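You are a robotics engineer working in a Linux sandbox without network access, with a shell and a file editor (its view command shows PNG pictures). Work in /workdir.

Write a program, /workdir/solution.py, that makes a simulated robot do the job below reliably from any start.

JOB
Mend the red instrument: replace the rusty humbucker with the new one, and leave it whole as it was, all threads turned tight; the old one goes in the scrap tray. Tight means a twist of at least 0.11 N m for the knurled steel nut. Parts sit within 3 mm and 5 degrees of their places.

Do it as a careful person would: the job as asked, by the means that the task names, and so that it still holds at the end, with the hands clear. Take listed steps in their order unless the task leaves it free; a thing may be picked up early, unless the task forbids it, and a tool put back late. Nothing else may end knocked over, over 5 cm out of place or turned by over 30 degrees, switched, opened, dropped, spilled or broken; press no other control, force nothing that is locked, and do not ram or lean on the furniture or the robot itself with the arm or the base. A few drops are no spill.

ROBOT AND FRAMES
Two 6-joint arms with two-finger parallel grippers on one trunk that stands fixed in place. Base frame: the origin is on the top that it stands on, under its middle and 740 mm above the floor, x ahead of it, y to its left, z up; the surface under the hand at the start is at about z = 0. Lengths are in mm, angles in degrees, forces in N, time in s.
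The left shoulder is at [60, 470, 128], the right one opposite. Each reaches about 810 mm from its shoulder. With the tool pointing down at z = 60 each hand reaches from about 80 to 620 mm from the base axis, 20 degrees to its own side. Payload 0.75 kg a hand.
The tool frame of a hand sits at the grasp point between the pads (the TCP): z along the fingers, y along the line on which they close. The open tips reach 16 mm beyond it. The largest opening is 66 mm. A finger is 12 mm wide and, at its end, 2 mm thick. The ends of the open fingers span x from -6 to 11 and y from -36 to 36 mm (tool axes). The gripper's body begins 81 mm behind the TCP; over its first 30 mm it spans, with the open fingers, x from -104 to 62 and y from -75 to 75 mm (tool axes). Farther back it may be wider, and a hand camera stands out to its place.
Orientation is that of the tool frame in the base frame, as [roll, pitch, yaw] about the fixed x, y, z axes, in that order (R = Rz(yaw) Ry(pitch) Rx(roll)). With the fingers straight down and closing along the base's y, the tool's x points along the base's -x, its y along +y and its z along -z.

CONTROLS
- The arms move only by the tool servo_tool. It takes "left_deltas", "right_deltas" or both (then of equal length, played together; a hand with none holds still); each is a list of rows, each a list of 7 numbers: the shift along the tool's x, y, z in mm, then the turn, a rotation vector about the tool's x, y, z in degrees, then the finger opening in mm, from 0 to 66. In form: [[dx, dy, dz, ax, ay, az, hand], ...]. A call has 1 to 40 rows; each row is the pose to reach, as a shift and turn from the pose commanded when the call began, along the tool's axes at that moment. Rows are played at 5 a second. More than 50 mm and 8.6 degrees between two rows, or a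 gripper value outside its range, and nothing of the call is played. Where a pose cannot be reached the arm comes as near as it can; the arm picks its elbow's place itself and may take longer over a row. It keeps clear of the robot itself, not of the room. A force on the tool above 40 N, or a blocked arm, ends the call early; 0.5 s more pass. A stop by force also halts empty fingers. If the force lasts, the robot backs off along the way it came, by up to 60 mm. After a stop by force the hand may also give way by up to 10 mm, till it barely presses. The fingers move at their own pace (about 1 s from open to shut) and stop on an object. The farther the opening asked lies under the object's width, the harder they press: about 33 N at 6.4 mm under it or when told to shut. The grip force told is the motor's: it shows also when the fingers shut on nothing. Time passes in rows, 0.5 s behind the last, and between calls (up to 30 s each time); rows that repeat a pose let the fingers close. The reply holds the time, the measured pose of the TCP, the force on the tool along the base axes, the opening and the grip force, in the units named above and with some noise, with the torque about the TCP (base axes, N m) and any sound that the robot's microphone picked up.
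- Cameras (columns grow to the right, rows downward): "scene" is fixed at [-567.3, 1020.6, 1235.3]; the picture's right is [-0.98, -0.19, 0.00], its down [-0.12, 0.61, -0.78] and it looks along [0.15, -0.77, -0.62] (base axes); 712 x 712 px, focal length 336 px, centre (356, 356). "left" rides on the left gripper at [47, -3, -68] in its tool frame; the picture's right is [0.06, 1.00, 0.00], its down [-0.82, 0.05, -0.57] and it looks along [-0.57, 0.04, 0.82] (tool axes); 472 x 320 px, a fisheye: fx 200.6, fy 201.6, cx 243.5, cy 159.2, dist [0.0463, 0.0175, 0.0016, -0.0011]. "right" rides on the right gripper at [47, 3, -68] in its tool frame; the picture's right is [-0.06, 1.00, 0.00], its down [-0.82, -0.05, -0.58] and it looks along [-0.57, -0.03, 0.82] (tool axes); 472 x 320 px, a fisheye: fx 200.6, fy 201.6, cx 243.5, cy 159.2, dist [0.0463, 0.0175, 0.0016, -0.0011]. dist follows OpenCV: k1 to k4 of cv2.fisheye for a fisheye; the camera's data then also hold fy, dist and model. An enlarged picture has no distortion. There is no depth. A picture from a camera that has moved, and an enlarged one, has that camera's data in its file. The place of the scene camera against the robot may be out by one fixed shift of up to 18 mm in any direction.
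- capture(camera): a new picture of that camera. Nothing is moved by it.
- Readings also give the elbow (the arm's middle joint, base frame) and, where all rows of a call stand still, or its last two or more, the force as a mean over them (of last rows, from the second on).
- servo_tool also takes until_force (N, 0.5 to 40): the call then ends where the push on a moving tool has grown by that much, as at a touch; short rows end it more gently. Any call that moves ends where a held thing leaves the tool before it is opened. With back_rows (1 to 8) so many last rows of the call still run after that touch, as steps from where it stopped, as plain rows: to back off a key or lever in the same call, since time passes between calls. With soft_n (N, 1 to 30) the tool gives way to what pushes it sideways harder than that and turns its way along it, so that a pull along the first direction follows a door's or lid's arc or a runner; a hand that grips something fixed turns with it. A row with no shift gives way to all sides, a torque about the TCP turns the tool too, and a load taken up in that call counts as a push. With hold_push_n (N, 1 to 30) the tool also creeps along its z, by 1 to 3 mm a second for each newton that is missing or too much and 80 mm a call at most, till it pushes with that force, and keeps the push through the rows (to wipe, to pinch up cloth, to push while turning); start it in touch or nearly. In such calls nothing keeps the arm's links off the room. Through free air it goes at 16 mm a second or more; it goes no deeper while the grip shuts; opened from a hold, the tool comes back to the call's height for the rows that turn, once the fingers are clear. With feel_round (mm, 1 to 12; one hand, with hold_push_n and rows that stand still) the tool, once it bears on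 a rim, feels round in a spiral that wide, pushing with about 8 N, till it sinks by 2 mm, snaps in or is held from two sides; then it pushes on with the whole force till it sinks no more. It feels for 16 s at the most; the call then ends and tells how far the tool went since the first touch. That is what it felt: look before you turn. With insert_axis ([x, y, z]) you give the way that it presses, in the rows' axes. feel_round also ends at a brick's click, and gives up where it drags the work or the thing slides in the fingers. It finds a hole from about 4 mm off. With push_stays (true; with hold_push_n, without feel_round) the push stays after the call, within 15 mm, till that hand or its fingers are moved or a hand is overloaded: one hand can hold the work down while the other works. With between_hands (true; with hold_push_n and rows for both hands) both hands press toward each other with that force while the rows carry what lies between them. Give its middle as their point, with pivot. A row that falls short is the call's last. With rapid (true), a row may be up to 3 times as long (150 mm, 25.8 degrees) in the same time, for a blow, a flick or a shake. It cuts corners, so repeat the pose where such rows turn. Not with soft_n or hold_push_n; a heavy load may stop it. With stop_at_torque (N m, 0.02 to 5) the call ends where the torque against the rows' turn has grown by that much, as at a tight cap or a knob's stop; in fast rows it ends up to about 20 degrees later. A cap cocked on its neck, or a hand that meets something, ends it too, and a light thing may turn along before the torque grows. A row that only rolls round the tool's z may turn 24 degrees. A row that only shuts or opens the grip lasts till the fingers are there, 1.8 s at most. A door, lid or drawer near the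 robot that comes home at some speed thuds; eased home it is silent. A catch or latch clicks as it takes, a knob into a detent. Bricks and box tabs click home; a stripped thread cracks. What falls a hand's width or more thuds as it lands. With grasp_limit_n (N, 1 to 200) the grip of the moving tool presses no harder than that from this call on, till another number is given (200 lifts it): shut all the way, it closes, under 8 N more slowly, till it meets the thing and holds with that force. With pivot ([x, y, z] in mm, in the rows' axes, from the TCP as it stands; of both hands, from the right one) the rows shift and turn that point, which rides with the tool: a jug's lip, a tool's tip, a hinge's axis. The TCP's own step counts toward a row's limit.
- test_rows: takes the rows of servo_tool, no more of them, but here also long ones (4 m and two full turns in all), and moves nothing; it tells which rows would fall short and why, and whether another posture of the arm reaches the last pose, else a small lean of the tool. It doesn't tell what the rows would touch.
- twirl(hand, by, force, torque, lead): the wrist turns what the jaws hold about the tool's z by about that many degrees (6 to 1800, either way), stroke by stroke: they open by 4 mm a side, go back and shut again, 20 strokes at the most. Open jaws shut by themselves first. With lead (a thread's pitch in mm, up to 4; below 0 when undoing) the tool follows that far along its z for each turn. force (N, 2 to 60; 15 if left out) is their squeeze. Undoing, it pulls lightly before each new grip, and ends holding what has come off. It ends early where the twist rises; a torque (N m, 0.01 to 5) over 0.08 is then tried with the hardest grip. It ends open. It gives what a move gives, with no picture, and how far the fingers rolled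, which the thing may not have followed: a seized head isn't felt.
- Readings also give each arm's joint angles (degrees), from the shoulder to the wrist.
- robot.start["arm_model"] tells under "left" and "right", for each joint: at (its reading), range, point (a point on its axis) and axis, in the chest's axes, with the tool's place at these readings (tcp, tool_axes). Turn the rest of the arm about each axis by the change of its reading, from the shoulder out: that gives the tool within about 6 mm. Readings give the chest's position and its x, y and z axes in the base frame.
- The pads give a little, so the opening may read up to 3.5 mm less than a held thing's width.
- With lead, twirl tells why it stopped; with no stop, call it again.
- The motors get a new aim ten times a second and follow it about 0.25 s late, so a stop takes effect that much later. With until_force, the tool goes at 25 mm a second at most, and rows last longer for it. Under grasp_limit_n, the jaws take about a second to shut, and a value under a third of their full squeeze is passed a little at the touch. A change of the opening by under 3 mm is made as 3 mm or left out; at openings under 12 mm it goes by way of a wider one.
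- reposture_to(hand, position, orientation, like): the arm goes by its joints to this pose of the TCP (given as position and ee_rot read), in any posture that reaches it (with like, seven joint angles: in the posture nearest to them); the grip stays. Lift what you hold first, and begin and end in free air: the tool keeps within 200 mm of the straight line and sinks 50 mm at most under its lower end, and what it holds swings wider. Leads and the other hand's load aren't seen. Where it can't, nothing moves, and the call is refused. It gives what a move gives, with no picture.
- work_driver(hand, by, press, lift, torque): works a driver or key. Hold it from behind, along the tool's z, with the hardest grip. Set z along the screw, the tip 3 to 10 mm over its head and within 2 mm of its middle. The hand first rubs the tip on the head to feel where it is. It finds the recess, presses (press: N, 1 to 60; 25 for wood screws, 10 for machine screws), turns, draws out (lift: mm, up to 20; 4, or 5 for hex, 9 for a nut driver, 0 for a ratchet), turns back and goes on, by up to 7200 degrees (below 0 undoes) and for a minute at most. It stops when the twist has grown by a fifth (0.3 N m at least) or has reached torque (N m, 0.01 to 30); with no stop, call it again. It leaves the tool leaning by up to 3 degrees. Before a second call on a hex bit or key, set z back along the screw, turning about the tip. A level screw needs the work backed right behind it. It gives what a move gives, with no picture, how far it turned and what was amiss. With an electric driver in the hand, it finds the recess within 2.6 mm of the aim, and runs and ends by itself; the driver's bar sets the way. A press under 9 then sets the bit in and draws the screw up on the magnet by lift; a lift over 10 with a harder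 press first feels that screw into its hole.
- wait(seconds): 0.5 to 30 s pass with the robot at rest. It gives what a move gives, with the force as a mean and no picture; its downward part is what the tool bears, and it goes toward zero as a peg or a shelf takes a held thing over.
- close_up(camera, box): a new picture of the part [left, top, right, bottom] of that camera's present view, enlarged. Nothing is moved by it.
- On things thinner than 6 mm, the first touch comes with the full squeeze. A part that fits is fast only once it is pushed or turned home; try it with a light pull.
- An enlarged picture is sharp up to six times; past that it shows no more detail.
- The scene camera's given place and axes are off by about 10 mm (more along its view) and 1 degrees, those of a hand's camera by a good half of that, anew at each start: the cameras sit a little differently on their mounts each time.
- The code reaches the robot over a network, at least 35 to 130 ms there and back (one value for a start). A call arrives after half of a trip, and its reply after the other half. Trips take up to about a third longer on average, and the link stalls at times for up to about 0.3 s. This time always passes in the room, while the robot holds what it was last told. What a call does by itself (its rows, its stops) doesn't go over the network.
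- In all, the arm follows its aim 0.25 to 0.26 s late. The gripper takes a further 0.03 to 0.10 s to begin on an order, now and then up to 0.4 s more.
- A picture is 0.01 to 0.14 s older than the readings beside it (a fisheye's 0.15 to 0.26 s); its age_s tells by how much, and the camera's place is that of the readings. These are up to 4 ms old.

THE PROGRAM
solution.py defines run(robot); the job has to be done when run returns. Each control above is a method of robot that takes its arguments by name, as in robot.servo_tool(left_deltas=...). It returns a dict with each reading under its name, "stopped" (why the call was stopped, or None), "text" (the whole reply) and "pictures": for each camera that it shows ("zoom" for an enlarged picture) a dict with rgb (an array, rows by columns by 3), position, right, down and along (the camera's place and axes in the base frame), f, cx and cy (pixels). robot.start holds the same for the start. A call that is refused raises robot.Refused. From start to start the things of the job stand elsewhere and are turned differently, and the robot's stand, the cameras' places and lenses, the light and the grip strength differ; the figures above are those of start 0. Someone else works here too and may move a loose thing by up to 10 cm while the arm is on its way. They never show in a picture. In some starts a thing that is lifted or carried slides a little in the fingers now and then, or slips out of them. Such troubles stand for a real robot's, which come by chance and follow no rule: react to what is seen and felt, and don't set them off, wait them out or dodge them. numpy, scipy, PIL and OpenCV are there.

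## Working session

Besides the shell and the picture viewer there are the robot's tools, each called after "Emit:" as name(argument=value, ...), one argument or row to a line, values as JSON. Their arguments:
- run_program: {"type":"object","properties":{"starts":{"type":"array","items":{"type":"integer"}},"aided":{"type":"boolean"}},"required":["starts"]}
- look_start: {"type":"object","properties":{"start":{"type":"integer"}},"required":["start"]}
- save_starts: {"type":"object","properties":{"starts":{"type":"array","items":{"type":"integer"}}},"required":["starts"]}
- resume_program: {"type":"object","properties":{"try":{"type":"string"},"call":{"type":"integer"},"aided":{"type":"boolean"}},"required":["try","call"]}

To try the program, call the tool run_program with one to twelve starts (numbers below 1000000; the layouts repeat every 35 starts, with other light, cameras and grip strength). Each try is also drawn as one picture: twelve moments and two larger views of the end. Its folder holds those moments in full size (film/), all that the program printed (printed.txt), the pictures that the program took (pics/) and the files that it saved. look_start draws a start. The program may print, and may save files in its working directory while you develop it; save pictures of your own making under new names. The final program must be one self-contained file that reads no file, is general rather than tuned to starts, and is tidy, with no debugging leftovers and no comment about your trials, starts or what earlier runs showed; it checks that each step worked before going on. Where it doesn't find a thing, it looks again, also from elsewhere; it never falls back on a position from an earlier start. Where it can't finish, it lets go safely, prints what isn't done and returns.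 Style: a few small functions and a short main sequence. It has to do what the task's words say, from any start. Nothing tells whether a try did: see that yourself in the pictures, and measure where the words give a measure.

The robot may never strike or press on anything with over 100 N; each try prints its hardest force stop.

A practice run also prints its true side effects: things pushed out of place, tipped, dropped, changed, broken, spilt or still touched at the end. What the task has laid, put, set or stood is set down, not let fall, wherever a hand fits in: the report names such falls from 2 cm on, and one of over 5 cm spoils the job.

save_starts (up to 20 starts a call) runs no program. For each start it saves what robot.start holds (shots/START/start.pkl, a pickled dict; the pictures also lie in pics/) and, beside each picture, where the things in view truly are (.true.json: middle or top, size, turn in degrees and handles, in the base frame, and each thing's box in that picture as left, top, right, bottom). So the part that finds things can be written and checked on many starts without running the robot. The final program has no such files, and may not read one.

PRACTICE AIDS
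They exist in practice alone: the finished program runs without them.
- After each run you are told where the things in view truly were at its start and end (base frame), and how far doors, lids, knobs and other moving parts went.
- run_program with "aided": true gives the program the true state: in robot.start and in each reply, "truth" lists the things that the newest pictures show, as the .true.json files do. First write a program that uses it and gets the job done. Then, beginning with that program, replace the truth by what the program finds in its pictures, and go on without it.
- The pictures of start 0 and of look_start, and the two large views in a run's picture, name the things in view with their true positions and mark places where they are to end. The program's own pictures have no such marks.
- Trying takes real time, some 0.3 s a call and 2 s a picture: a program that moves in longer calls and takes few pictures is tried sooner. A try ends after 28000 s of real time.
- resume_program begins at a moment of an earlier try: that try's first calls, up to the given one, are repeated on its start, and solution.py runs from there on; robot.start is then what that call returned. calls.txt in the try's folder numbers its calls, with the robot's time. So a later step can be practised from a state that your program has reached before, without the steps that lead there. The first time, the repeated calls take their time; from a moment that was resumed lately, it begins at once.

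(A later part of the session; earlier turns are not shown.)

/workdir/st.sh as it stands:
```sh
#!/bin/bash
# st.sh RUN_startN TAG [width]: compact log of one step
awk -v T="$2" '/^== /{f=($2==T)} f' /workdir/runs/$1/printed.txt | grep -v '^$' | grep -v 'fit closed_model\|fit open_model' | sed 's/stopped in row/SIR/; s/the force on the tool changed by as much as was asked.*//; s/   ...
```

```bash
cd /workdir && sed -n 1,330p dev/e_job.py
```

```text
# ---------------------------------------------------------------- handling parts

TIGHT = 0.115                       # N m
NUT_GRIP = PLATE_TOP + 4.1          # the fingertips' height for turning a nut, well clear of the plate
FRICTION_TORQUE = 0.025             # what the turning wrist reads without a load
TURNS = (0, 50, -50, 100, -100, 150, -150)          # the headings in which a part may be set down


class Bench:
    """The two hands, the instrument's pose G, and the loose parts."""

    def __init__(self, robot):
        self.left, self.right = self.hands = [Hand(robot, side) for side in ("left", "right")]
        self.left.team = self.right.team = self.hands
        self.G, self.model = None, closed_model
        self.plate, self.rusty, self.new, self.tray = map(replace, (COVER, RUSTY, NEW, TRAY))
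        self.clutter = covered([])                  # where unknown things stand on the mat
        self.barred = covered([])                   # where setting a part down has failed
        self.nuts, self.knobs = [replace(NUT) for _ in POSTS], [replace(KNOB) for _ in POSTS[:2]]

    def fix(self, hand, views=None):
        return hand.fix(self.model, self.G, views)

    def hand_for(self, part):
        """The left hand, or the right one where the part lies too far for it; the other is kept away."""
        far = norm(part.pose[:2, 3] - self.left.pivots[1, :2]) > 560
        hand, other = self.hands[::-1] if far else self.hands
        rest(other)
        return hand

    def lying(self, but=None):
        """The parts that are known to lie somewhere."""
        parts = [self.plate, self.rusty, self.new, self.tray, *self.nuts, *self.knobs]
        return [part for part in parts if part.pose is not None and part not in (but, self.left.part, self.right.part)]

    def obstacles(self, but=None):
        return [*[part.outline() for part in self.lying(but) if part is not self.tray],
                *[apply(self.tray.pose, top) for top in TRAY_WALLS],
                *[apply(self.G, top) for top in (BODY, *SHAFTS, *FITTINGS)]]

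    def floor(self):
        """A map of the height at which things come to rest."""
        return covered([apply(self.G, BODY)]) * BODY_TOP

    def search(self, hand, part):
        """Find a part from above, beginning where it was seen last."""
        last = [] if part.pose is None else [part.pose]
        near = apply(part.pose, part.middle)[:2] if last else np.array([260, -260])
        others = [other for other in self.lying(part) if other not in (self.plate, self.tray)]
        fitted = covered([apply(self.G, top) for top in FITTINGS])
        taken, floor, best = fitted | covered([other.outline() for other in others]), self.floor(), (0.6 * SURE, None)
        chance = 1 / (1 + (norm(GRID - near, axis=-1) / 120) ** 2) if last else floor == 0

        def merit(match):
            if any(other.model is part.model and part.distance(other.pose, match.pose) < 12 for other in others):
                return 0
            middle, up = apply(match.pose, part.middle), match.pose[:3, 2]
            misled = sum(part.distance(lead, match.pose) < 9 and lead[:3, 2] @ up > 0.8 for lead in part.leads)
            aslant = ramp(slant(match.pose), 6, 14)
            return match.evidence * at(chance, middle) ** 0.15 - 0.5 * (misled + aslant) - at(fitted, middle)

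        hand.rise()
        here = [hand.pose] if last and norm(hand.pose[:2, 3] - near) < 90 else []
        for lookout in [*here, *lookouts(hand, near)]:
            hand.travel(lookout, None if hand.part else 66)
            views = hand.look_around()
            self.fix(hand, views)
            height = floor + 0.7 * np.ptp(part.hull[:, 2])
            allowed = chance * ~taken * View(hand.lens, hand.pose @ hand.eye).shows(relief(height))
            for M in last + [*likely_places(top_view(views, height), part, allowed, 10)]:
                for _ in range(2):                  # once more from a promising match, which may be a mirror image
                    ways = postures(part, M, at(floor, apply(M, part.middle)))
                    match = max(hand.match(part, ways, 8, 10 if last else 3), key=merit)
                    if merit(match) <= best[0]:
                        break
                    _, M = best = merit(match), match.pose
                if best[0] > 1.2 * SURE:
                    break
            if best[0] > SURE:
                break
        if best[1] is None:
            raise Failed(f"the {part.name} is nowhere to be seen")
        found, part.leads = best[1], (*part.leads, best[1])
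        reverse = part in self.nuts and found[:3, 2] @ part.pose[:3, 2] < 0     # a nut's two faces look alike
        part.pose = part.turned_over(found) if reverse else found

    def suits(self, hand, goal):
        """Whether the hand has room at this pose over the mat, and reaches a little beyond it."""
        points = apply(goal, hand_shape(30))
        return (not at(self.clutter, points[points[:, 2] < 65]).any() and clearance(points, self.obstacles()) > 4
                and hand.can_reach(shift(z=-15) @ goal))

    def free_spot(self, hand, part, grasp):
        """A pose on the bare mat where a part that is held so can be set down, and then taken again."""
        wish = apply(self.G, (-120, 190, 0) if hand is self.left else (-140, -330, 0))[:2]
        for lookout in lookouts(hand, wish):
            hand.travel(lookout)
            views = hand.look_around()
            self.fix(hand, views)
            rgb, taken = top_view(views, 0), covered(self.obstacles())
            hue, distance = rgb / (rgb.sum(-1, keepdims=True) + 1), norm(GRID - wish, axis=-1)
            mat = np.median(hue[rgb.any(-1) & ~taken & (distance < 150)], axis=0)
            bare = (norm(cv2.blur(hue, (3, 3)) - mat, axis=-1) < 0.05) & ~taken
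            self.clutter = np.where(rgb.any(-1), ~bare & ~taken, self.clutter)
            free = cv2.distanceTransform(bare.astype(np.uint8), cv2.DIST_L2, 5) * CELL > max(part.width + 16, 38)
            free &= (GRID[..., 0] > 170) & (distance < 200) & ~self.barred
            places = []
            while free.any():
                places.append(GRID[free][distance[free].argmin()])
                free &= norm(GRID - places[-1], axis=-1) > 20
            for (posture, onward), place, turn in product(righted(part, grasp), places, TURNS):
                spot = shift(*place) @ spin(z=heading(self.G) + turn)
                if self.suits(hand, spot @ posture @ grasp) and self.suits(hand, spot @ onward):
                    return spot @ posture
        raise Failed("there is no free spot on the mat")

    def choose_grasp(self, hand, part):
        """The plainest grasp of a loose part that is in reach and has room for the fingers."""
        def awkwardness(way):
            points = apply(way[2], hand_shape(part.width + 12))
            return way[0] + 4 * (part.round and at(self.clutter, points[abs(points[:, 2] - 45) < 20]).any())

        hull, obstacles = apply(part.pose, part.hull), self.obstacles(part)
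        ways = sorted(grasps(part, max(hull[:, 2].min(), at(self.floor(), hull.mean(0)))), key=awkwardness)
        for need in (4.0, 1.0, -2.0):
            for _, lying, goal in ways:
                for opening in part.span(inv(lying) @ goal) + np.array([12, 9]):
                    if clearance(apply(goal, hand_shape(opening)), obstacles) > need and hand.can_reach(goal):
                        part.pose = lying
                        return inv(lying) @ goal, opening
        raise Lost(f"the {part.name} lies out of the {hand.side} hand's reach")

    def approach(self, hand, part, grasp, opening):
        """Bring the open fingers round a part, looking again on the way."""
        depth = TIP - apply(inv(grasp), part.hull)[:, 2].min()
        for back, doubt in ((60, 9), (min(depth, 14) + 8, 3)):
            hand.travel(part.pose @ grasp @ shift(z=-back), opening)
            if part.pose[2, 3] + part.top > BODY_TOP:
                self.fix(hand)
            seen = hand.see(part, part.pose, doubt)
            if seen is None:
                raise Lost(f"the {part.name} is not where it was")
            part.pose = seen
        hand.reach(part.pose @ grasp, (1.0, 1.5))

    def take(self, hand, part, grasp, opening):
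        self.approach(hand, part, grasp, opening)
        excess = hand.grip(0) - part.span(grasp)
        held = inv(hand.pose) @ part.pose
        across = held[:3, abs(held[1, :3]).argmax()]
        skew, middle = swing(across * np.sign(across[1]), (0, 1, 0)), apply(held, part.middle)
        if not -2.5 < excess < 2.5 + norm(skew) / 8:
            raise Lost(f"the fingers missed the {part.name}")
        if excess < 1 and part is not self.plate:   # the fingers have centred it and lie flat on its flanks
            held = nudge(np.r_[0, -middle[1], 0, skew], middle) @ held
        hand.part, hand.held, part.leads = part, held, ()
        hand.move(shift(z=30) @ hand.pose, pace=3)
        if part is not self.plate:
            hand.see_held()
        if part in self.knobs:
            notice_bore(hand)

    def unscrew(self, hand, nut):
        """Turn a nut off its post, stroke by stroke, and lift it clear."""
        for height in (100, 72):
            hand.travel(nut.seat @ shift(z=height - 54) @ nut.grasp, 28)
            if not self.fix(hand):
                raise Failed("the instrument is not where it was")
        hand.reach(nut.seat @ shift(z=2) @ nut.grasp, (1, 1.5))
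        home = hand.joints[5]
        for stroke in range(12):
            hand.part = None
            regrip(hand, nut.seat[:2, 3], -165)
            hand.roll(165, rise=0.9)
            hand.part, hand.held = nut, inv(nut.grasp)
            if stroke > 5 and hand.feel(shift(z=9) @ hand.pose, 12):
                hand.feel(shift(z=22) @ hand.pose, 12)
                hand.roll(home)
                return hand.see_held()
        hand.part = None
        raise Failed("the nut does not come off its thread")

    def pick_up(self, hand, part):
        """Take a part by its plain grasp; where it lies badly for that, first move it to a free spot."""
        if part is self.plate:
            return self.take(hand, part, part.grasp, part.width + 14)
        if part in self.nuts and part.pose[2, 2] > 0 and norm(offset(part.seat, part.pose)[:3] * (1, 1, 0.3)) < 3.5:
            return self.unscrew(hand, part)
        for _ in range(6):
            grasp, opening = self.choose_grasp(hand, part)
            if part is self.rusty or norm(offset(grasp, part.grasp) * (1, 1, 0.4, 1, 1, 1)) < 1.5:
                return self.take(hand, part, grasp, opening)
            spot = self.free_spot(hand, part, grasp)
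            self.take(hand, part, grasp, opening)
            self.set_down(hand, spot)
        raise Lost(f"the {part.name} cannot be taken squarely")

    def release(self, hand):
        """Open the fingers and draw them back."""
        if hand.part:
            hand.part.pose = hand.pose @ hand.held
        hand.part = None
        if hand.opening < 10:
            hand.grip(min(hand.gap + 11, 66))
            if raised(hand.pose)[2, 3] > hand.pose[2, 3] + 15:
                with suppress(Blocked):
                    hand.move(hand.pose @ shift(z=-40), pace=10)

    def set_down(self, hand, spot):
        part, goal = hand.part, spot @ inv(hand.held)
        hand.travel(shift(z=30) @ goal)
        if hand.feel(shift(z=-20) @ goal, 6) or offset(goal, hand.pose)[2] > 15:
            self.barred |= norm(GRID - spot[:2, 3], axis=-1) < 40
            raise Blocked(f"the {part.name} cannot be set down there")
        self.release(hand)
        seen = hand.see(part, part.settled(part.pose), 4 + slant(part.pose) / 6)
        if seen is None or slant(seen) > 15:
            raise Lost(f"the {part.name} does not lie as it was set down")
        part.pose = seen

    def handle(self, hand, part, deliver, delivered=lambda: False):
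        """Take a part and deliver it; whenever it gets away, find it and begin again."""
        for attempt in range(6):
            try:
                if hand.part is part:
                    hand.rise()
                    if part not in (self.plate, self.rusty) and hand.holds_askew():
                        self.set_down(hand, self.free_spot(hand, part, inv(hand.held)))
                elif attempt:
                    self.release(hand)
                    self.search(hand, part)
                    if delivered():
                        return
                    if part.round and self.hand_for(part) is not hand:
                        break
                if hand.part is not part:
                    self.pick_up(hand, part)
                return deliver()
            except (Lost, Blocked) as trouble:
                print("Trying again:", trouble)
        raise Lost(f"the {hand.side} hand does not get hold of the {part.name}")

    def insert(self, hand, seat, entry, watcher=None, point=(0, 0, 0)):
        """Lower the held part onto its seat, step by step; where it catches on a rim, aim again or feel round."""
        def observe():
            if not watcher:
                self.fix(hand)
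            hand.see_held(watcher)

        def goal(height):
            return shift(z=height) @ seat @ inv(hand.held)

        def miss():
            return offset(seat @ shift(*point), hand.pose @ hand.held @ shift(*point))

        def seated():
            return norm(miss()[:2]) < 3 and miss()[2] < hand.part.slack

        def lower():
            for height in range(entry - 7, 2, -7):
                hand.home_in(goal(height), (0.9, 2), apply(hand.held, point))
                hand.see_held(watcher)
                if miss()[2] > height + 3.5 or norm(miss()[3:5]) > 4:
                    return
            hand.feel(goal(-1), 8)

        hand.travel(goal(entry + 22))
        observe()
        for attempt in range(6):
            if not watcher and hand.holds_askew():
                raise Blocked(f"the {hand.part.name} has turned in the fingers")
            for height, within in ((entry + 4, (1.5, 2.5)), (entry, (0.7, 1.5))):
                hand.reach(goal(height), within, apply(hand.held, point))
                observe()
            lower()
            upright = (hand.aim[:3, :3].T @ (0, 0, -1)).tolist()
            if attempt and not seated():
                hand.press(5, feel_round=3, insert_axis=upright)
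            if seated():
                hand.press(5, insert_axis=upright)
                hand.see_held(watcher)
                if seated():
                    return
            hand.move(shift(z=entry + 6 - miss()[2]) @ hand.pose, pace=4)
            hand.see_held(watcher)
        raise Blocked(f"the {hand.part.name} does not go into its place")

    def check_seated(self, hand, part):
        for doubt in (2, 4):
            seen = hand.see(part, part.seat, doubt)
            miss = np.inf if seen is None else abs(offset(part.seat, seen)[:3]) / (3, 3, part.slack)
            if np.max(miss) < 1:
                part.pose = seen
                return
            hand.move(shift(z=25) @ hand.pose)
            self.fix(hand)
        raise Lost(f"the {part.name} does not sit in its place")

    def lay_out(self, G):
        """Note where the instrument stands, with each of its parts in place."""
        self.G = G
        seats = [np.eye(4), PICKUP_SEAT, *[shift(*post, PLATE_TOP) for post in POSTS],
                 *[shift(*post, KNOB_SEAT) for post in POSTS[:2]]]
        for part, seat in zip([self.plate, self.rusty, *self.nuts, *self.knobs], seats):
            part.pose = part.seat = G @ seat
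        self.new.seat = self.rusty.seat


def rest(hand):
    goal = down((300, 260 if hand.side == "left" else -280, 220))
    if norm(offset(hand.pose, goal)) > 30:
        hand.travel(goal)


def regrip(hand, axis, angle, ahead=0.0):
    """Turn the open fingers back to this wrist angle and shut them on the nut, so far ahead of the TCP."""
    for _ in range(3):
        for step, amount, slack in ((hand.grip, 28, 3.0), (hand.roll, angle, 1.3)):
            before = hand.joints
            step(amount)
            hand.sag[1:3] -= 0.5 * (hand.joints - before)[1:3]  # how the free arm creeps tells its sag
            goal = down((*axis, NUT_GRIP + TIP), heading(hand.pose)) @ shift(x=-ahead)
            miss = offset(hand.pose, goal)
            if norm(miss[:2]) > slack or not -slack < miss[2] < 1.5:
                hand.reach(goal, (1, 1.3))
        found = abs(hand.grip(0) - NUT.width) < 2.5
        if found and abs(offset(hand.pose, goal)[2]) < 1.7:
            return
```

```bash
cd /workdir && sed -n 330,600p dev/e_job.py; cat dev/z_debug.py
```

```text
            return
    if not found:
        raise Lost("the nut is not on its post")


def notice_bore(hand):
    """Tell the ends of a held knob apart: the rim of its bore is sharp, the reflections in its dome are blurred."""
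    knob, M = hand.part, hand.pose @ hand.part.turned_over(hand.held)
    if unit(apply(inv(hand.held), hand.eye[:3, 3]) - knob.middle)[2] < 0.45:
        return
    view = hand.look(apply(M, knob.hull), 20, knob)
    M = knob.fit(view, M, (3,) * 6, 25).pose
    rings = view.colours(np.array([apply(M, circle(0, radius)[0]) for radius in np.arange(2.2, 4.8, 0.1)])).mean(-1)
    steps = abs(rings[2:] - rings[:-2])
    if np.median(steps.max(0) / (np.median(steps, 0) + 2)) > 3:
        hand.held = inv(hand.pose) @ M
        raise Blocked("the knob is upside down")


def tighten(hand, resists):
    """One stroke onward, in small steps once the nut resists; returns the twist that it took."""
    twists, taken = [0.0], 0.0
    crept = slipped = 0                                         # how far the pads have rolled off the nut, and round it
    with suppress(Blocked):
        while hand.joints[5] > -153 and -3 < crept < 1 and slipped < 80 and taken < 1.6 * TIGHT:
            before, step = hand.pose, 4 if resists or max(twists[-4:]) > 0.06 else 12
            hand.roll(hand.joints[5] - step, rise=-step / 360)
            twists.append(hand.readings["wrist_torque"][2] - FRICTION_TORQUE)
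            taken = max(taken, np.mean(twists[-2:]))
            crept += (inv(before) @ hand.pose)[0, 3] * (step == 4)
            slipped += step * (taken > TIGHT)
    return taken


def screw_down(hand, axis):
    """Turn a nut down its thread; returns the twist that it took in two strokes running."""
    for _ in range(5):
        regrip(hand, axis, 165)
        hand.roll(-165, rise=-0.9)
    twists = [0.0]
    while len(twists) < 9 and min(twists[-2:]) < 1.3 * TIGHT:
        regrip(hand, axis, 165, ahead=1.3)
        twists.append(tighten(hand, twists[-1] > TIGHT))
    return min(twists[-2:])


# ---------------------------------------------------------------- the steps of the job

def find_instrument(bench):
    hand = bench.left
    for arm in bench.hands:
        rest(arm)
        for lean in (0, 20, -15):
            arm.move(arm.pose @ spin(y=-lean))
            if arm.calibrate():
                break
        else:
            raise Failed(f"the {arm.side} camera does not show the fingers")
    for lookout in lookouts(hand, (360, 60)):
        hand.travel(lookout)
        views = hand.look_around()
        for M in likely_places(top_view(views, PLATE_TOP), COVER, 1, 2):
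            if hand.fix(closed_model, M, views):
                break
        else:
            continue
        # The wrist's reading may be degrees out, so take the instrument's heading from a move along it.
        ends = []
        for place in ((-90, 170, 170), (-90, 40, 150)):
            hand.travel(M @ down(place))
            if hand.fix(closed_model, M):
                ends.append((hand.read[:3, 3], hand.pose[:3, 3]))
        if len(ends) == 2:
            (read, seen), (read_to, seen_to) = ends
            turn = np.degrees(np.angle(complex(*(read_to - read)[:2]) / complex(*(seen_to - seen)[:2])))
            correction = nudge(np.r_[(read_to - seen_to)[:2], 0, 0, 0, turn], seen_to)
            hand.error = offset(hand.read, correction @ hand.pose)
            return bench.lay_out(correction @ M)
    raise Failed("the red instrument is nowhere to be seen")


def find_supplies(bench):
    rest(bench.left)
    bench.search(bench.right, bench.tray)
    bench.search(bench.right, bench.new)


def take_off(bench, parts, post):
    """Take a knob or a nut off its post and set it on the mat."""
    hand, part = bench.hand_for(parts[post]), parts[post]
    spot = bench.free_spot(hand, part, part.grasp)
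    bench.handle(hand, part, lambda: bench.set_down(hand, spot))


def hold_plate_aside(bench):
    hand = bench.left
    hand.travel(bench.G @ shift(-40, 210, 64) @ inv(hand.held))


def lift_plate(bench):
    def aside():
        bench.model = open_model
        hold_plate_aside(bench)
    rest(bench.right)
    bench.handle(bench.left, bench.plate, aside)


def scrap_rusty(bench):
    hand, tray = bench.right, bench.tray

    def into_tray():
        for _ in range(4):
            turn = min(tray.turns, key=lambda turn: abs(wrap(heading(tray.pose) + turn + 90)))
            spot = tray.pose @ spin(z=turn) @ hand.part.laid(down((0, 0, 0)) @ hand.held, np.array([0, -12, 4]))
            hand.travel(raised(spot @ inv(hand.held)))
            seen = hand.see(tray, tray.pose, 9)
            if seen is None:
                bench.search(hand, tray)
            elif norm(offset(tray.pose, seen)[:2]) < 20:
                spot, tray.pose = seen @ inv(tray.pose) @ spot, seen
                return bench.set_down(hand, spot)
            else:
                tray.pose = seen
        raise Failed("the scrap tray does not stay put")

    def lies_in_tray():
        seen = hand.see(tray, tray.pose, 9)
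        if seen is None or slant(bench.rusty.pose) > 10:
            return False
        hull = apply(inv(seen) @ bench.rusty.pose, bench.rusty.hull)
        return hull[:, 2].min() < 20 and abs(hull.mean(0)[:2]).max() < 55
    bench.handle(hand, bench.rusty, into_tray, lies_in_tray)


def fit_new(bench):
    hand = bench.right

    def into_cavity():
        bench.insert(hand, bench.new.seat, 17)
        bench.release(hand)
        bench.fix(hand)
        bench.check_seated(hand, bench.new)
    bench.handle(hand, bench.new, into_cavity)


def refit_plate(bench):
    hand, watcher = bench.left, bench.right
    for place in ((-126, -117, 170), (-110, -140, 190), (-140, -100, 160)):
        watcher.travel(bench.G @ down(place, 60), 66)
        watcher.anchor()
        if bench.fix(watcher):
            break
    else:
        raise Failed("the instrument is not where it was")

    def onto_posts():
        bench.insert(hand, bench.G, 29, watcher, (*POSTS[1], PLATE_TOP))
        bench.release(hand)
        bench.check_seated(watcher, bench.plate)
    bench.handle(hand, bench.plate, onto_posts)
    bench.model = closed_model


def do_up_nut(bench, k):
    hand, nut = bench.hand_for(bench.nuts[k]), bench.nuts[k]

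    def onto_thread():
        bench.insert(hand, shift(z=5) @ nut.seat, 20 if k < 2 else 8)
        *axis, height = (hand.pose @ hand.held)[:3, 3]
        home, hand.part, nut.pose = hand.joints[5], None, nut.seat
        twist = screw_down(hand, axis) if height > PLATE_TOP + 2.3 else 0
        hand.anchor()
        if twist < TIGHT:
            hand.part, hand.held = nut, inv(nut.grasp)
            if hand.feel(shift(z=30) @ hand.pose, 12):
                hand.held = nut.turned_over(hand.held)
                raise Blocked("the nut does not take the thread, so it is upside down")
            bench.release(hand)
            raise Lost(f"the nut took a twist of only {twist:.2f} N m")
        bench.release(hand)
        hand.roll(home)
        bench.fix(hand)
        bench.check_seated(hand, nut)
    bench.handle(hand, nut, onto_thread)


def push_knob_on(bench, k):
    hand, knob = bench.hand_for(bench.knobs[k]), bench.knobs[k]
    knob.seat = shift(*bench.nuts[k].pose[:2, 3], KNOB_SEAT) @ spin(z=heading(bench.G))

    def onto_shaft():
        bench.insert(hand, shift(z=0.5) @ knob.seat, 15)
        bench.release(hand)
        bench.fix(hand)
        bench.check_seated(hand, knob)
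        top = shift(*knob.pose[:2, 3], KNOB_SEAT + knob.top) @ down((2.5, 0, TIP), heading(bench.G))
        for force in (23, 28, 30):
            hand.move(shift(z=12) @ top, 6)
            hand.reach(shift(z=4) @ top, (1, 2))
            hand.feel(shift(z=-3) @ top, 6)
            snapped = "heard" in hand.press(force, 2)["text"]
            hand.move(shift(z=25) @ top, pace=10)
            if snapped:
                hand.grip(30)
                bench.fix(hand)
                return bench.check_seated(hand, knob)
        raise Failed("the knob does not snap home")
    bench.handle(hand, knob, onto_shaft)


def clear_hands(bench):
    for hand in bench.hands:
        rest(hand)


def pull_knob(bench, post):
    take_off(bench, bench.knobs, post)


def undo_nut(bench, post):
    take_off(bench, bench.nuts, post)


STEPS = [("find the instrument", find_instrument),
         ("find the scrap tray and the new humbucker", find_supplies),
         *[(f"pull knob {k + 1} off", pull_knob, k) for k in range(2)],
         *[(f"undo nut {k + 1}", undo_nut, k) for k in range(3)],
         ("lift the scratch plate", lift_plate),
         ("lay the rusty humbucker in the scrap tray", scrap_rusty),
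         ("set the new humbucker in", fit_new),
         ("put the scratch plate back", refit_plate),
         *[(f"do nut {k + 1} up tight", do_up_nut, k) for k in range(3)],
         *[(f"push knob {k + 1} on", push_knob_on, k) for k in range(2)],
         ("clear the hands", clear_hands)]


def carry_out(bench, step, *arguments):
    """Do a step; begin it again if a hand meets something or loses its load on the way."""
    for _ in range(3):
        try:
            return step(bench, *arguments)
        except (Lost, Blocked) as trouble:
            print("Beginning the step again:", trouble)
    step(bench, *arguments)


def let_go(bench, hand):
    """Lower what the hand holds until it rests, open the fingers and draw back."""
    with suppress(Failed, hand.robot.Refused):
        if hand.part:
            height = apply(hand.pose @ hand.held, hand.part.hull)[:, 2].min()
            hand.feel(shift(z=-height - 10) @ hand.pose, 8)
    with suppress(Failed, hand.robot.Refused):
        bench.release(hand)
        hand.rise()


def run(robot):
    bench = Bench(robot)
    for k, (_, *step) in enumerate(STEPS):
        try:
            carry_out(bench, *step)
        except (Failed, robot.Refused) as trouble:
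            for hand in bench.hands:
                let_go(bench, hand)
            print(f"Stopped: {trouble}. Not done:", "; ".join(name for name, *_ in STEPS[k:]))
            return
    print("The humbucker is replaced and the instrument is whole again.")


# ---------------------------------------------------------------- DEV ONLY
import pickle, base64, types, copy
np.set_printoptions(precision=2, suppress=True, linewidth=200)
LOG, MOVES = [], []
_fit, _move, _look = fit, Arm.move, Hand.picture
def fit(views, model, M, pivot, sigma, reach, **k):
    out = _fit(views, model, M, pivot, sigma, reach, **k)
    d = out[0] @ inv(M); pv = np.asarray(pivot, float)
    if not QUIET[0] or out.evidence > 2.5: print(f'   fit {getattr(model, "__name__", "?")} #{[getattr(v, "id", -1) for v in views]} share {out[1]:.2f} ev {out.evidence:.1f} d', apply(d, pv) - pv, rotvec(d))
    for v in views:
        if hasattr(v, 'id') and v.id < len(LOG):
            LOG[v.id]['fits'].append(dict(name=getattr(model, '__name__', '?'), M0=M, M=out[0], share=out[1], ev=out.evidence, camera=v.camera, pivot=pv, sigma=sigma, reach=reach, hidden=LOG[v.id]['fits'][0]['hidden'] if LOG[v.id]['fits'] else np.packbits(v.hidden),
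                                          edges=[] if QUIET[0] and out.evidence < 1.5 else [apply(out[0], e[0]).astype(np.float32) for e in model(apply(inv(out[0]), v.camera[:3, 3]), v)]))
    return out
def move(self, goal, *a, **k):
    import sys
    out = _move(self, goal, *a, **k); m = offset(self.pose, goal)
    print(f'  {self.side[0]} {sys._getframe(1).f_code.co_name} {goal[:3, 3].round(1)} miss {m[:3].round(1)} {m[3:].round(1)} gap {self.gap} c{CALLS[0]}', TEXT[0])
    return out
TEXT, QUIET = [''], [0]
_search = Bench.search
def search(*a):
    QUIET[0] = 1
    try: return _search(*a)
    finally: QUIET[0] = 0
Bench.search = search
DROP, RNG, DROPS = [None, 0], [None], {}
def look(self, *a, **k):
    v = _look(self, *a, **k); v.id = len(LOG)
    LOG.append(dict(side=self.side, pic=dict(v.lens, rgb=cv2.imencode('.png' if not QUIET[0] else '.jpg', v.lens['rgb'], [cv2.IMWRITE_JPEG_QUALITY, 95, cv2.IMWRITE_JPEG_SAMPLING_FACTOR, cv2.IMWRITE_JPEG_SAMPLING_FACTOR_444])[1]), camera=v.camera, read=self.read, pose=self.pose, eye=self.eye, gap=self.gap, fits=[], tag=TAG[0], truth=LAST[0].get('truth'), joints=self.joints, call=CALLS[0]))
    return v
_rows = Arm.play
def rows(self, *a, **k):
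    import sys
    who = sys._getframe(1).f_code.co_name
    if self.part and DROP[0] is not None and who == 'move' and set(k) <= {'opening'} and sys._getframe(3).f_code.co_name in ('travel', 'rise', 'take'):
        aims, here = a[0], self.aim
        for n, M in enumerate(aims):
            DROP[0] -= norm(offset(here, M)[:3]); here = M
            if DROP[0] < 0:
                DROP[0] = None if not DROP[1] else RNG[0].uniform(20, 300); DROP[1] = max(DROP[1] - 1, 0)
                rr = self.rows(aims[:n + 1]); key = list(rr)[0]
                if norm(rr[key][0][:3]) > 45: DROP[0] = 0; break
                for r in rr[key][max(n - 1, 0):]: r[6] = min(self.gap + 6, 66)
                self.call(self.robot.servo_tool, **rr); self.aim = aims[n]
                print('DROPPED', self.part.name, 'at', self.pose[:3, 3].round(), 'c', CALLS[0])
                _rows(self, [self.aim] * 2) if self.gap > self.part.width + 4 else 0; return _rows(self, [self.aim] * 2, 0)
    out = _rows(self, *a, **k); TEXT[0] = extra(out)[:150]
    MOVES.append(dict(side=self.side, aim=self.aim, read=self.read, q=self.solve(self.read), qa=self.solve(self.aim), F=out[self.side + '_ft_force'], T=out[self.side + '_wrist_torque'], by=who, tag=TAG[0], text=extra(out)))
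    if who not in ('move', 'tune'):
        print(f'  {self.side[0]} {who} at {self.pose[:3, 3].round(1)} j6 {self.joints[5]} F {out[self.side + "_ft_force"]} Tz {out[self.side + "_wrist_torque"][2]} gap {self.gap} c{CALLS[0]}', TEXT[0])
    return out
Arm.move, Hand.picture, Arm.play = move, look, rows
def traced(owner, name, show=lambda a, out: ''):
    f = getattr(owner, name) if owner else globals()[name]
    def g(*a, **k):
        out = f(*a, **k); print(f' > {name}', show(a, out)); return out
    setattr(owner, name, g) if owner else globals().__setitem__(name, g)
def brief(M): return None if M is None else np.r_[M[:3, 3], heading(M), norm(swing(M[:3, 2], (0, 0, 1)))].round(1)
traced(Arm, 'tune', lambda a, o: f'{a[0].side} sag {a[0].sag} friction {a[0].friction}')
traced(Hand, 'fix', lambda a, o: f'{o} {a[0].error}')
traced(Bench, 'search', lambda a, o: f'{a[2].name} {brief(a[2].pose)} mid {apply(a[2].pose, a[2].middle).round()} true {truth({"nut": "knurled steel nut", "knob": "dome knob"}.get(a[2].name, a[2].name), a[2].pose[:3, 3])}')
traced(Bench, 'free_spot', lambda a, o: brief(o))
traced(Bench, 'choose_grasp', lambda a, o: f'{brief(a[2].pose)} {offset(a[2].grasp, o[0])} {o[1]}')
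traced(Bench, 'check_seated', lambda a, o: f'{a[2].name} {offset(a[2].seat, a[2].pose)}')
traced(Hand, 'see_held', lambda a, o: f'{o} {offset(inv(a[0].part.grasp), a[0].held)}')
traced(None, "notice_bore")
traced(None, 'screw_down', lambda a, o: f'{o:.3f}')
TAG, CALLS, LAST, CHECK = [''], [0], [{}], {}
def tag(t): TAG[0] = t; print('==', t, 'call', CALLS[0])
def extra(reply):
    return ' | '.join(l for l in reply['text'].split('\n') if not l.startswith(("stops so far", 'left_', 'right_', 'chest', 'time_s', 'left joints', 'right joints')))
def truth(name, near=None):
    T = LAST[0].get('truth') or []; T = T['things'] if isinstance(T, dict) else T
    T = [t for t in T if t['name'] == name and 'centre' in t]
    if near is not None: T = sorted(T, key=lambda t: norm(np.array(t['centre'][:2]) - near[:2]))[:1]
    return [(t['centre'], t['yaw'], t['tilt'], t['foot_top_z']) for t in T]
class Spy:
    def __init__(s, robot): s.__dict__['r'] = robot
    def __getattr__(s, n):
        f = getattr(s.r, n)
        if n in ('start', 'Refused'): return f
        def g(**k):
            CALLS[0] += 1
            LAST[0] = f(**k)
            return LAST[0]
        return g
class P(pickle.Pickler):
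    def persistent_id(s, o):
        if isinstance(o, Spy): return 'robot'
        if isinstance(o, np.ndarray) and o.ndim == 3 and o.shape[2] == 3 and o.shape[0] > 100: return ('im',) + o.shape
        if isinstance(o, type) and globals().get(o.__name__) is o: return ('g', o.__name__)
        if isinstance(o, types.FunctionType) and globals().get(o.__name__) is o: return ('g', o.__name__)
def freeze(o):
    import io; b = io.BytesIO(); P(b).dump(o); return b.getvalue()
def thaw(b, robot):
    import io
    class U(pickle.Unpickler):
        def persistent_load(s, p):
            return robot if p == 'robot' else globals()[p[1]] if p[0] == 'g' else np.zeros(p[1:], np.uint8)
    return U(io.BytesIO(b)).load()
RESUME, STOP, SEED = None, (), 0
def steps():
    names = 'find supplies pull0 pull1 undo0 undo1 undo2 lift scrap new refit nut0 nut1 nut2 knob0 knob1 clear'.split()
    return [(n, *s[1:]) for n, s in zip(names, STEPS)]
def t_new(bench):
    hand = bench.right; rest(bench.left)
    spot = bench.free_spot(hand, bench.new, NEW.grasp)
    def deliver():
        hand.travel(shift(z=39) @ bench.new.seat @ inv(hand.held)); bench.set_down(hand, spot)
    bench.handle(hand, bench.new, deliver)
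def run(robot):
    robot = Spy(robot)
    try:
        if RESUME:
            name, CALLS[0], blob = RESUME
            job = thaw(base64.b64decode(blob), robot)
            job.barred = getattr(job, 'barred', covered([]))
            todo = steps()[[s[0] for s in steps()].index(name):]
        else:
            job, todo = Bench(robot), steps()
        for name, step, *args in todo:
            tag(name)
            CHECK[name] = (CALLS[0], freeze(job))
            if name in STOP: break
            if RNG[0] is None: RNG[0] = np.random.default_rng(int(abs(robot.start['pictures']['left']['rgb'].sum() if 'left' in robot.start.get('pictures', {}) else CALLS[0])) + SEED)
            DROP[:] = [None, 0]
            if name in DROPS and RNG[0].uniform() < DROPS[name][0]: DROP[:] = [RNG[0].uniform(*DROPS[name][1:3]), DROPS[name][3]]
            carry_out(job, step, *args)
        print('FINISHED')
    except Failed as e:
        import traceback; print('FAILED', TAG[0], e, '||', extra(LAST[0])[:300], [f.name for f in traceback.extract_tb(e.__traceback__)])
    except Exception:
        import traceback; print('FAILED CRASH', TAG[0], traceback.format_exc())
    finally:
        pickle.dump(LOG, open('log.pkl', 'wb'))
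        pickle.dump(MOVES, open('moves.pkl', 'wb'))
        pickle.dump(CHECK, open('check.pkl', 'wb'))
        print('. ' * 5 + '\n' * 3000)
```

```bash
cd /workdir && ./st.sh 066_start149 supplies | head -40; cat mont.py | head -40; rm -f m.png; python3 mont.py 066_start149 90 91 93 94
```

```text
== supplies call 41
 l travel [300. 260. 220.] miss [ 3.2 -0.2 -3.8] [ 0.2 0.5 -0.1] gap 65.9 c42 
 > tune left sag [-0. -0.68 -0.42 0.06 0.06 0.03] friction [0.18 0.62 0.48 0.18 0.21 0.26]
 l travel [300. 260. 220.] miss [-2.2 -0.3 1. ] [-0. 0. 0.1] gap 65.9 c48 
 r travel [ 260. -260. 200.] miss [ 1.1 1.1 -0.8] [-0.4 0. -0. ] gap 65.9 c49 
 r travel [ 260. -260. 200.] miss [-0.3 -1.1 0.3] [-0. -0.3 0.1] gap 65.9 c50 
 > fix True [-0.54 6.23 1.64 1.1 2.14 -0.03]
  (best ev #[12]:4.9 #[13]:4.9)
 > search scrap tray [ 373.1 -386.9 -11.2 7.2 2.9] mid [ 374. -386. 4.] true []
 r travel [ 260. -260. 200.] miss [ 0.1 0.1 -1.1] [ 0. 0.2 -0.1] gap 65.9 c55 
 > fix True [-0.72 6.05 1.39 1.03 2.19 -0.06]
 r travel [ 260. -280. 200.] miss [-2. -0.6 0.7] [0. 0.1 0. ] gap 65.9 c68 
 r travel [ 260. -280. 200.] miss [0.2 0.6 1.3] [ 0.1 -0.2 -0. ] gap 65.9 c69 
 > fix True [ 0.54 8.64 3.36 2.27 1.27 -0.03]
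  (best ev #[29]:7.5 #[30]:7.5)
 > search new humbucker [ 196. -325.4 0.3 88.2 0.7] mid [ 196. -326. 13.] true []
import pickle,cv2,numpy as np,sys
# mont.py RUN_startN id id ...  (suffix e = draw edges)
L=pickle.load(open(f'runs/{sys.argv[1]}/log.pkl','rb'))
out=[]
for a in sys.argv[2:]:
    e=L[int(a)]; im=cv2.imdecode(e['pic']['rgb'],1)[...,::-1].copy()
    im=cv2.resize(im,(400,400)); cv2.putText(im,a,(5,20),0,.7,(0,255,255),2); out.append(im)
while len(out)%3: out.append(0*out[0])
cv2.imwrite('m.png',np.vstack([np.hstack(out[k:k+3]) for k in range(0,len(out),3)]))
```

```bash
cd /workdir && ./st.sh 066_start151 new | head -70; grep -n "fell short" -B6 -A3 runs/066_start151/printed.txt | cut -c1-260 | tail -40
```

```text
== new call 465
 > choose_grasp [ 218.9 -430.3 0.2 -60.2 0.5] [ 0. 0. 0. -0. -0. -0.] 49.4
 r rise [ 488.9 -384.9 136. ] miss [-1.2 -0.1 -2.4] [-0. 0.2 0.2] gap 48.3 c467 
 r travel [ 218.3 -429.9 136. ] miss [ 0.3 0.7 -2.5] [-0.2 1.3 -0. ] gap 48.3 c468 
 r travel [ 218.3 -429.9 93.7] miss [0.2 0.4 0.8] [-0.1 -0.1 0.1] gap 48.3 c469 
  (best ev #[94]:8.2)
 r travel [ 212.2 -412.3 45.1] miss [ 0.4 0.3 -0.2] [-0.2 -0. 0.2] gap 48.3 c471 
 fit new_model #[95] share 0.99 ev 8.0 d [-2.76 -3.77 0.1 ] [-0.56 -0.53 -0.89]
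Trying again: the right hand fell short of its goal
 r rise [ 211.6 -413.1 136. ] miss [-1. 0.3 -3.6] [-0. 1.1 0.2] gap 48.3 c475 
 r travel [ 212.6 -413.4 139.6] miss [ 0. -0.5 -1.6] [0.1 0.5 0. ] gap 66.0 c476 
 > fix False [-4.3 7.81 -6.44 -3.65 -4.77 -2.14]
  (best ev #[98]:8.1 #[99]:8.1)
 > search new humbucker [ 214.5 -410. -4.2 -61.1 2.7] mid [ 214. -410. 9.] true []
 > choose_grasp [ 214.5 -410. -4.2 -61.1 2.7] [15.36 0. -0.44 0. 15. -0. ] 49.4
 r travel [ 250. -343.6 200. ] miss [-0.6 -0.8 0.5] [ 0.1 -0.2 -0.1] gap 66.0 c528 
 > tune right sag [ 0.17 -0.3 -0.44 -0.12 -0.1 -0.1 ] friction [0.15 0.62 0.46 0.16 0.19 0.2 ]
 r travel [ 250. -343.6 200. ] miss [-1.5 0.2 1.1] [ 0.3 -0.1 0.2] gap 66.0 c534 
 > fix True [ 4. 1.38 -6.07 -2.43 -4.09 -2.46]
 > free_spot [ 232. -320. 0. 0.9 0. ]
 r travel [ 226.2 -439.7 135.4] miss [-0.7 -0.5 1.1] [ 0.3 -0.3 -0. ] gap 49.0 c539 
 r travel [ 226.2 -439.7 86.5] miss [ 0.5 -0.1 0.1] [-0. -0.1 -0.3] gap 49.0 c540 
  (best ev #[102]:8.2)
 r travel [ 237.1 -435.8 53.4] miss [-0.4 -0.3 0.2] [ 0. -0.2 0. ] gap 49.0 c542 
 fit new_model #[103] share 0.98 ev 8.1 d [-1.81 -3.46 -1.17] [-0.49 -0.61 -0.75]
 r feel [ 234. -433. 31.3] miss [-0.4 0.2 0.3] [-0.3 -0. -0.2] gap 49.0 c544 
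 r grip at [ 234.3 -433. 30.8] j6 -39.7 F [-3.7, -0.4, 2.7] Tz 0.05 gap 37.5 c545 
 r take [ 234.3 -433. 60.8] miss [-0.7 0. -0.6] [ 0.1 0.4 -0.1] gap 37.5 c546 
 fit new_model #[104] share 0.98 ev 7.7 d [-0.58 -1.46 0.08] [-0.39 0.19 0.66]
 > see_held True [ 5.9 -0.27 1.75 0.32 -15.46 -0.65]
 r rise [ 234.4 -433.9 135.4] miss [-0.2 0.3 -0. ] [0.3 0.4 0. ] gap 37.5 c548 
 r travel [ 247.1 -319.8 135.4] miss [-0.3 -0.8 2.8] [ 0.3 -0.3 0.1] gap 37.5 c549 
 r travel [ 247.1 -319.8 62.4] miss [ 0.6 -0.2 1.1] [-0. -0.1 -0.2] gap 37.5 c550 
 r feel [ 247.1 -319.8 12.4] miss [ 1. 0.5 -18.5] [ 0.1 -0.3 -0.4] gap 37.5 c552 SIR 11 (right hand): 
 r feel [ 247.1 -319.8 12.4] miss [ 1. 0.5 -18.5] [ 0.1 -0.4 -0.5] gap 37.5 c554 SIR 3 (right hand): 
 r feel [ 247.1 -319.8 12.4] miss [ 0.9 0.4 -18.4] [-0. -0.4 -0.6] gap 37.5 c556 SIR 3 (right hand): 
 r grip at [ 246.1 -320.3 30.9] j6 -19.0 F [1.9, 1.0, -1.0] Tz 0.0 gap 48.3 c557 
 r release [ 257.1 -320.3 69.4] miss [-0. -0.2 0.3] [ 0.2 -0. -0.3] gap 48.3 c558 
 fit new_model #[105] share 1.00 ev 8.4 d [ 0.37 2.13 -0.45] [ 2.82 -1.53 0.46]
 > choose_grasp [ 231.7 -317.8 -2.2 2. 3.2] [0. 0. 0. 0. 0. 0.] 49.4
 r rise [ 257.4 -320.3 135.4] miss [-0.2 -0.1 -0.8] [ 0. -0. 0.3] gap 48.3 c561 
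 r travel [ 229.2 -322.4 136. ] miss [ 1.1 0.3 -1. ] [-0.4 0.2 0.1] gap 48.3 c562 
 r travel [ 229.2 -322.4 91.2] miss [ 1.6 -0.1 0.3] [ 0.2 -0.3 -0.4] gap 48.3 c563 
 fit new_model #[106] share 1.00 ev 8.1 d [-2.18 -4.63 -1.22] [-1.56 0.96 0.71]
 r travel [ 228.8 -323.9 46.6] miss [ 0.5 -0.2 0.4] [ 0. -0.4 -0.5] gap 48.3 c565 
 fit new_model #[107] share 1.00 ev 8.1 d [ 0.58 -1.87 -0.33] [-0.39 -0.5 -0.87]
 r feel [ 229.4 -325.3 29.8] miss [-0.1 -0.3 0.5] [-0.1 -0. 0. ] gap 48.3 c567 
 r grip at [ 229.4 -325. 29.1] j6 -28.6 F [0.9, 0.3, -0.4] Tz 0.04 gap 37.5 c568 
 r take [ 229.4 -325. 59.1] miss [-0.9 -0.6 -0.2] [-0.1 0.1 -0. ] gap 37.5 c569 
 fit new_model #[108] share 0.99 ev 7.7 d [-0.08 -0.24 -0.1 ] [-0.51 -0.28 -0.25]
 > see_held True [-0.04 -0.27 -0.32 0.51 -0.26 0.27]
 r rise [ 230.2 -324.5 136. ] miss [ 0.1 0.2 -0. ] [-0.1 -0.1 -0.1] gap 37.5 c571 
 r travel [362.3 -11.4 136. ] miss [ 0.6 -0.1 6.3] [ 0.7 -0.2 0.2] gap 37.5 c572 
 > tune right sag [-0.06 -1.53 -0.47 0.07 -0.05 0.09] friction [0.09 0.87 0.38 0.13 0.26 0.17]
 r travel [362.3 -11.4 108.2] miss [0.1 0.3 1.2] [ 0.1 -0.1 -0. ] gap 37.5 c578 
 > fix True [-4.27 6.45 -4.8 -2.79 -4.62 -2.38]
 fit new_model #[111] share 0.93 ev 6.7 d [0.16 0.04 0.02] [ 0.12 -0.4 0.01]
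 > see_held True [-0.29 -0.21 -0.24 0.4 -0.66 0.26]
 r feel [362.3 -11.4 90.3] miss [-0.4 -0.2 -0.2] [-0.2 -0.1 -0.2] gap 37.5 c582 
 > fix True [-4.24 6. -4.95 -2.88 -4.36 -2.13]
 fit new_model #[114] share 0.93 ev 6.8 d [-0.13 -0.08 0.18] [-0.19 0.26 0.06]
 > see_held True [-0.09 -0.32 -0.42 0.58 -0.39 0.2 ]
 r home_in [362.4 -11.4 86.1] miss [-1.3 0.5 0.6] [-0.3 -0.1 -0.1] gap 37.5 c586 
 r home_in [362.3 -11.4 86.1] miss [-0.5 0.3 -2.6] [-0. -0.1 -0.1] gap 37.5 c587 
 r home_in [362.4 -11.4 86.1] miss [-0.6 -0.2 -1.2] [-0.2 0.1 0. ] gap 37.5 c588 
 r home_in [362.3 -11.4 86.1] miss [0.2 0.4 2.5] [-0. -0.1 0. ] gap 37.5 c589 
 r home_in [362.4 -11.5 86.1] miss [0.4 0.7 0.9] [ 0.2 -0. 0. ] gap 37.5 c590 
 r home_in [362.4 -11.6 86.1] miss [-0.6 -1.8 -3.2] [-0.4 0.2 -0.1] gap 37.5 c591 
 r home_in [362.3 -11.4 86.1] miss [ 0.2 -0.6 0.2] [-0.2 -0. 0. ] gap 37.5 c592 
 r home_in [362.3 -11.4 86.1] miss [ 0.3 -0.3 0.2] [-0.2 -0. 0. ] gap 37.5 c593 
441-   fit new_model #[94] share 0.67 ev 3.3 d [ 4.48  0.55 -4.96] [ 0.98 -2.02 -2.02]
442-   fit new_model #[94] share 0.53 ev 1.1 d [ 0.04  0.   -0.06] [ 0.11 -0.1  -0.  ]
443-   fit new_model #[94] share 0.78 ev 5.1 d [0.02 0.04 0.08] [ 0.09 -0.21  0.03]
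444-   fit new_model #[94] share 0.99 ev 8.2 d [-0.04  0.12 -0.06] [0.54 0.18 0.03]
445-  r travel [ 212.2 -412.3   45.1] miss [ 0.4  0.3 -0.2] [-0.2 -0.   0.2] gap 48.3 c471 
446-   fit new_model #[95] share 0.99 ev 8.0 d [-2.76 -3.77  0.1 ] [-0.56 -0.53 -0.89]
447:Trying again: the right hand fell short of its goal
448-  r rise [ 211.6 -413.1  136. ] miss [-1.   0.3 -3.6] [-0.   1.1  0.2] gap 48.3 c475 
449-  r travel [ 212.6 -413.4  139.6] miss [ 0.  -0.5 -1.6] [0.1 0.5 0. ] gap 66.0 c476 
450- > fix False [-4.3   7.81 -6.44 -3.65 -4.77 -2.14]
--
1300-   fit knob_model #[233] share 0.19 ev -2.1 d [16.98  0.34 12.21] [-0.45  0.69  0.03]
1301-   fit knob_model #[233] share 0.16 ev -2.5 d [ -8.9  -13.8    2.14] [-0.97 -0.13 -0.13]
1302-   fit knob_model #[233] share 0.11 ev -2.9 d [-3.01 -1.99  6.08] [-0.95  1.56  0.09]
1303-   fit knob_model #[233] share 0.98 ev 4.1 d [-9.74 -6.15 -1.99] [-1.18 -1.3  -0.35]
1304-  l rise [178.2  71.7 136. ] miss [ 1.1 -1.   2.1] [-0.2 -0.1  0.3] gap 30.8 c1775 
1305-  l travel [151.   68.4 136. ] miss [-1.2  0.2  1.1] [ 0.  -0.1 -0.1] gap 30.8 c1776 
1306:Trying again: the left hand fell short of its goal
1307-  l rise [152.8  69.7 136. ] miss [ 0.7 -0.8  1.9] [-0.1 -0.1  0.1] gap 30.8 c1779 
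1308-  l travel [152.1  70.5 134. ] miss [-0.2 -0.1 -0.3] [-0.1  0.  -0. ] gap 65.8 c1780 
1309-   fit closed_model #[234, 235] share 0.94 ev 14.4 d [-3.94  1.27 -0.26] [ 1.75 -0.2   1.29]
```

View /workdir/m.png

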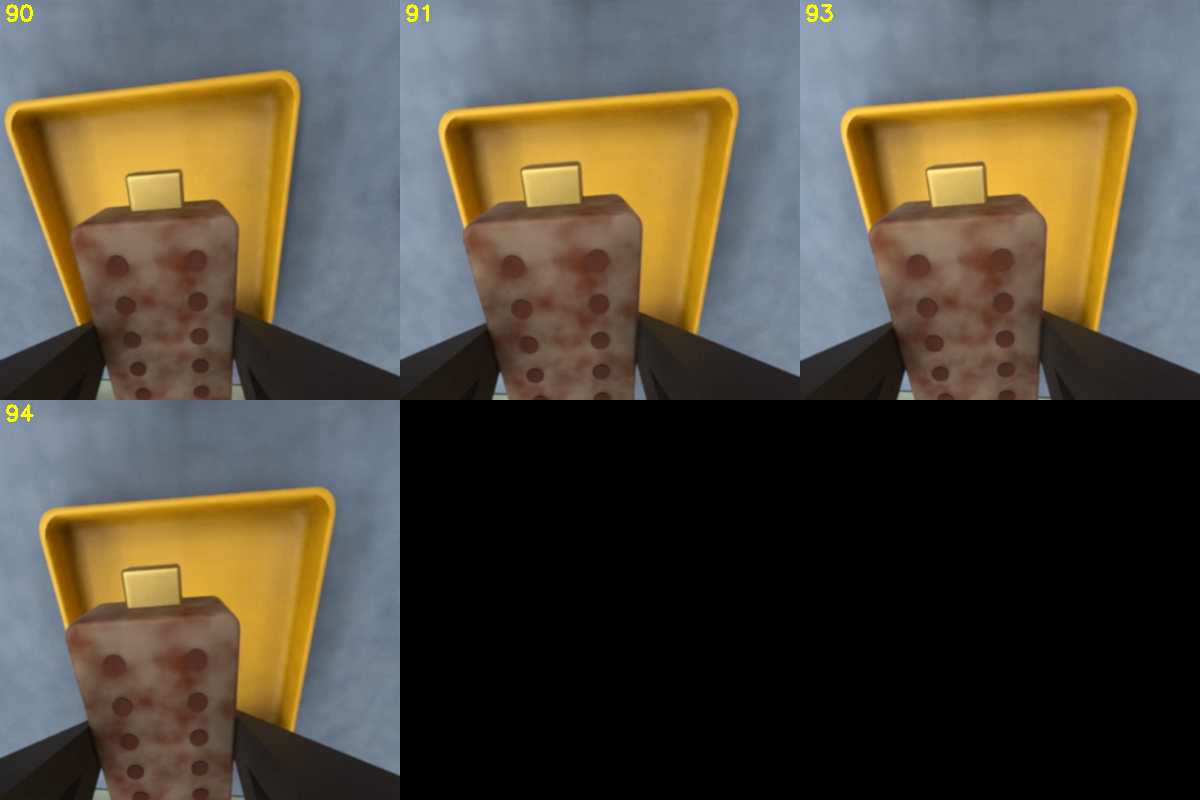

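```bash
cd /workdir && sed -n 470,476p runs/066_start151/calls.txt | cut -c1-600; sed -n 1775,1780p runs/066_start151/calls.txt | cut -c1-500; ls runs/066_start151
```

```text
470 640.1 s close_up
471 642.0 s servo_tool
472 642.1 s close_up
473 643.1 s servo_tool
474 643.9 s reposture_to
475 646.3 s servo_tool
476 647.5 s servo_tool
1775 1672.5 s servo_tool
1776 1673.6 s servo_tool
1777 1675.4 s servo_tool
1778 1676.2 s reposture_to
1779 1678.0 s servo_tool
1780 1679.2 s servo_tool
calls.txt
check.pkl
film
film.png
log.pkl
moves.pkl
pics
printed.txt
solution.py
```

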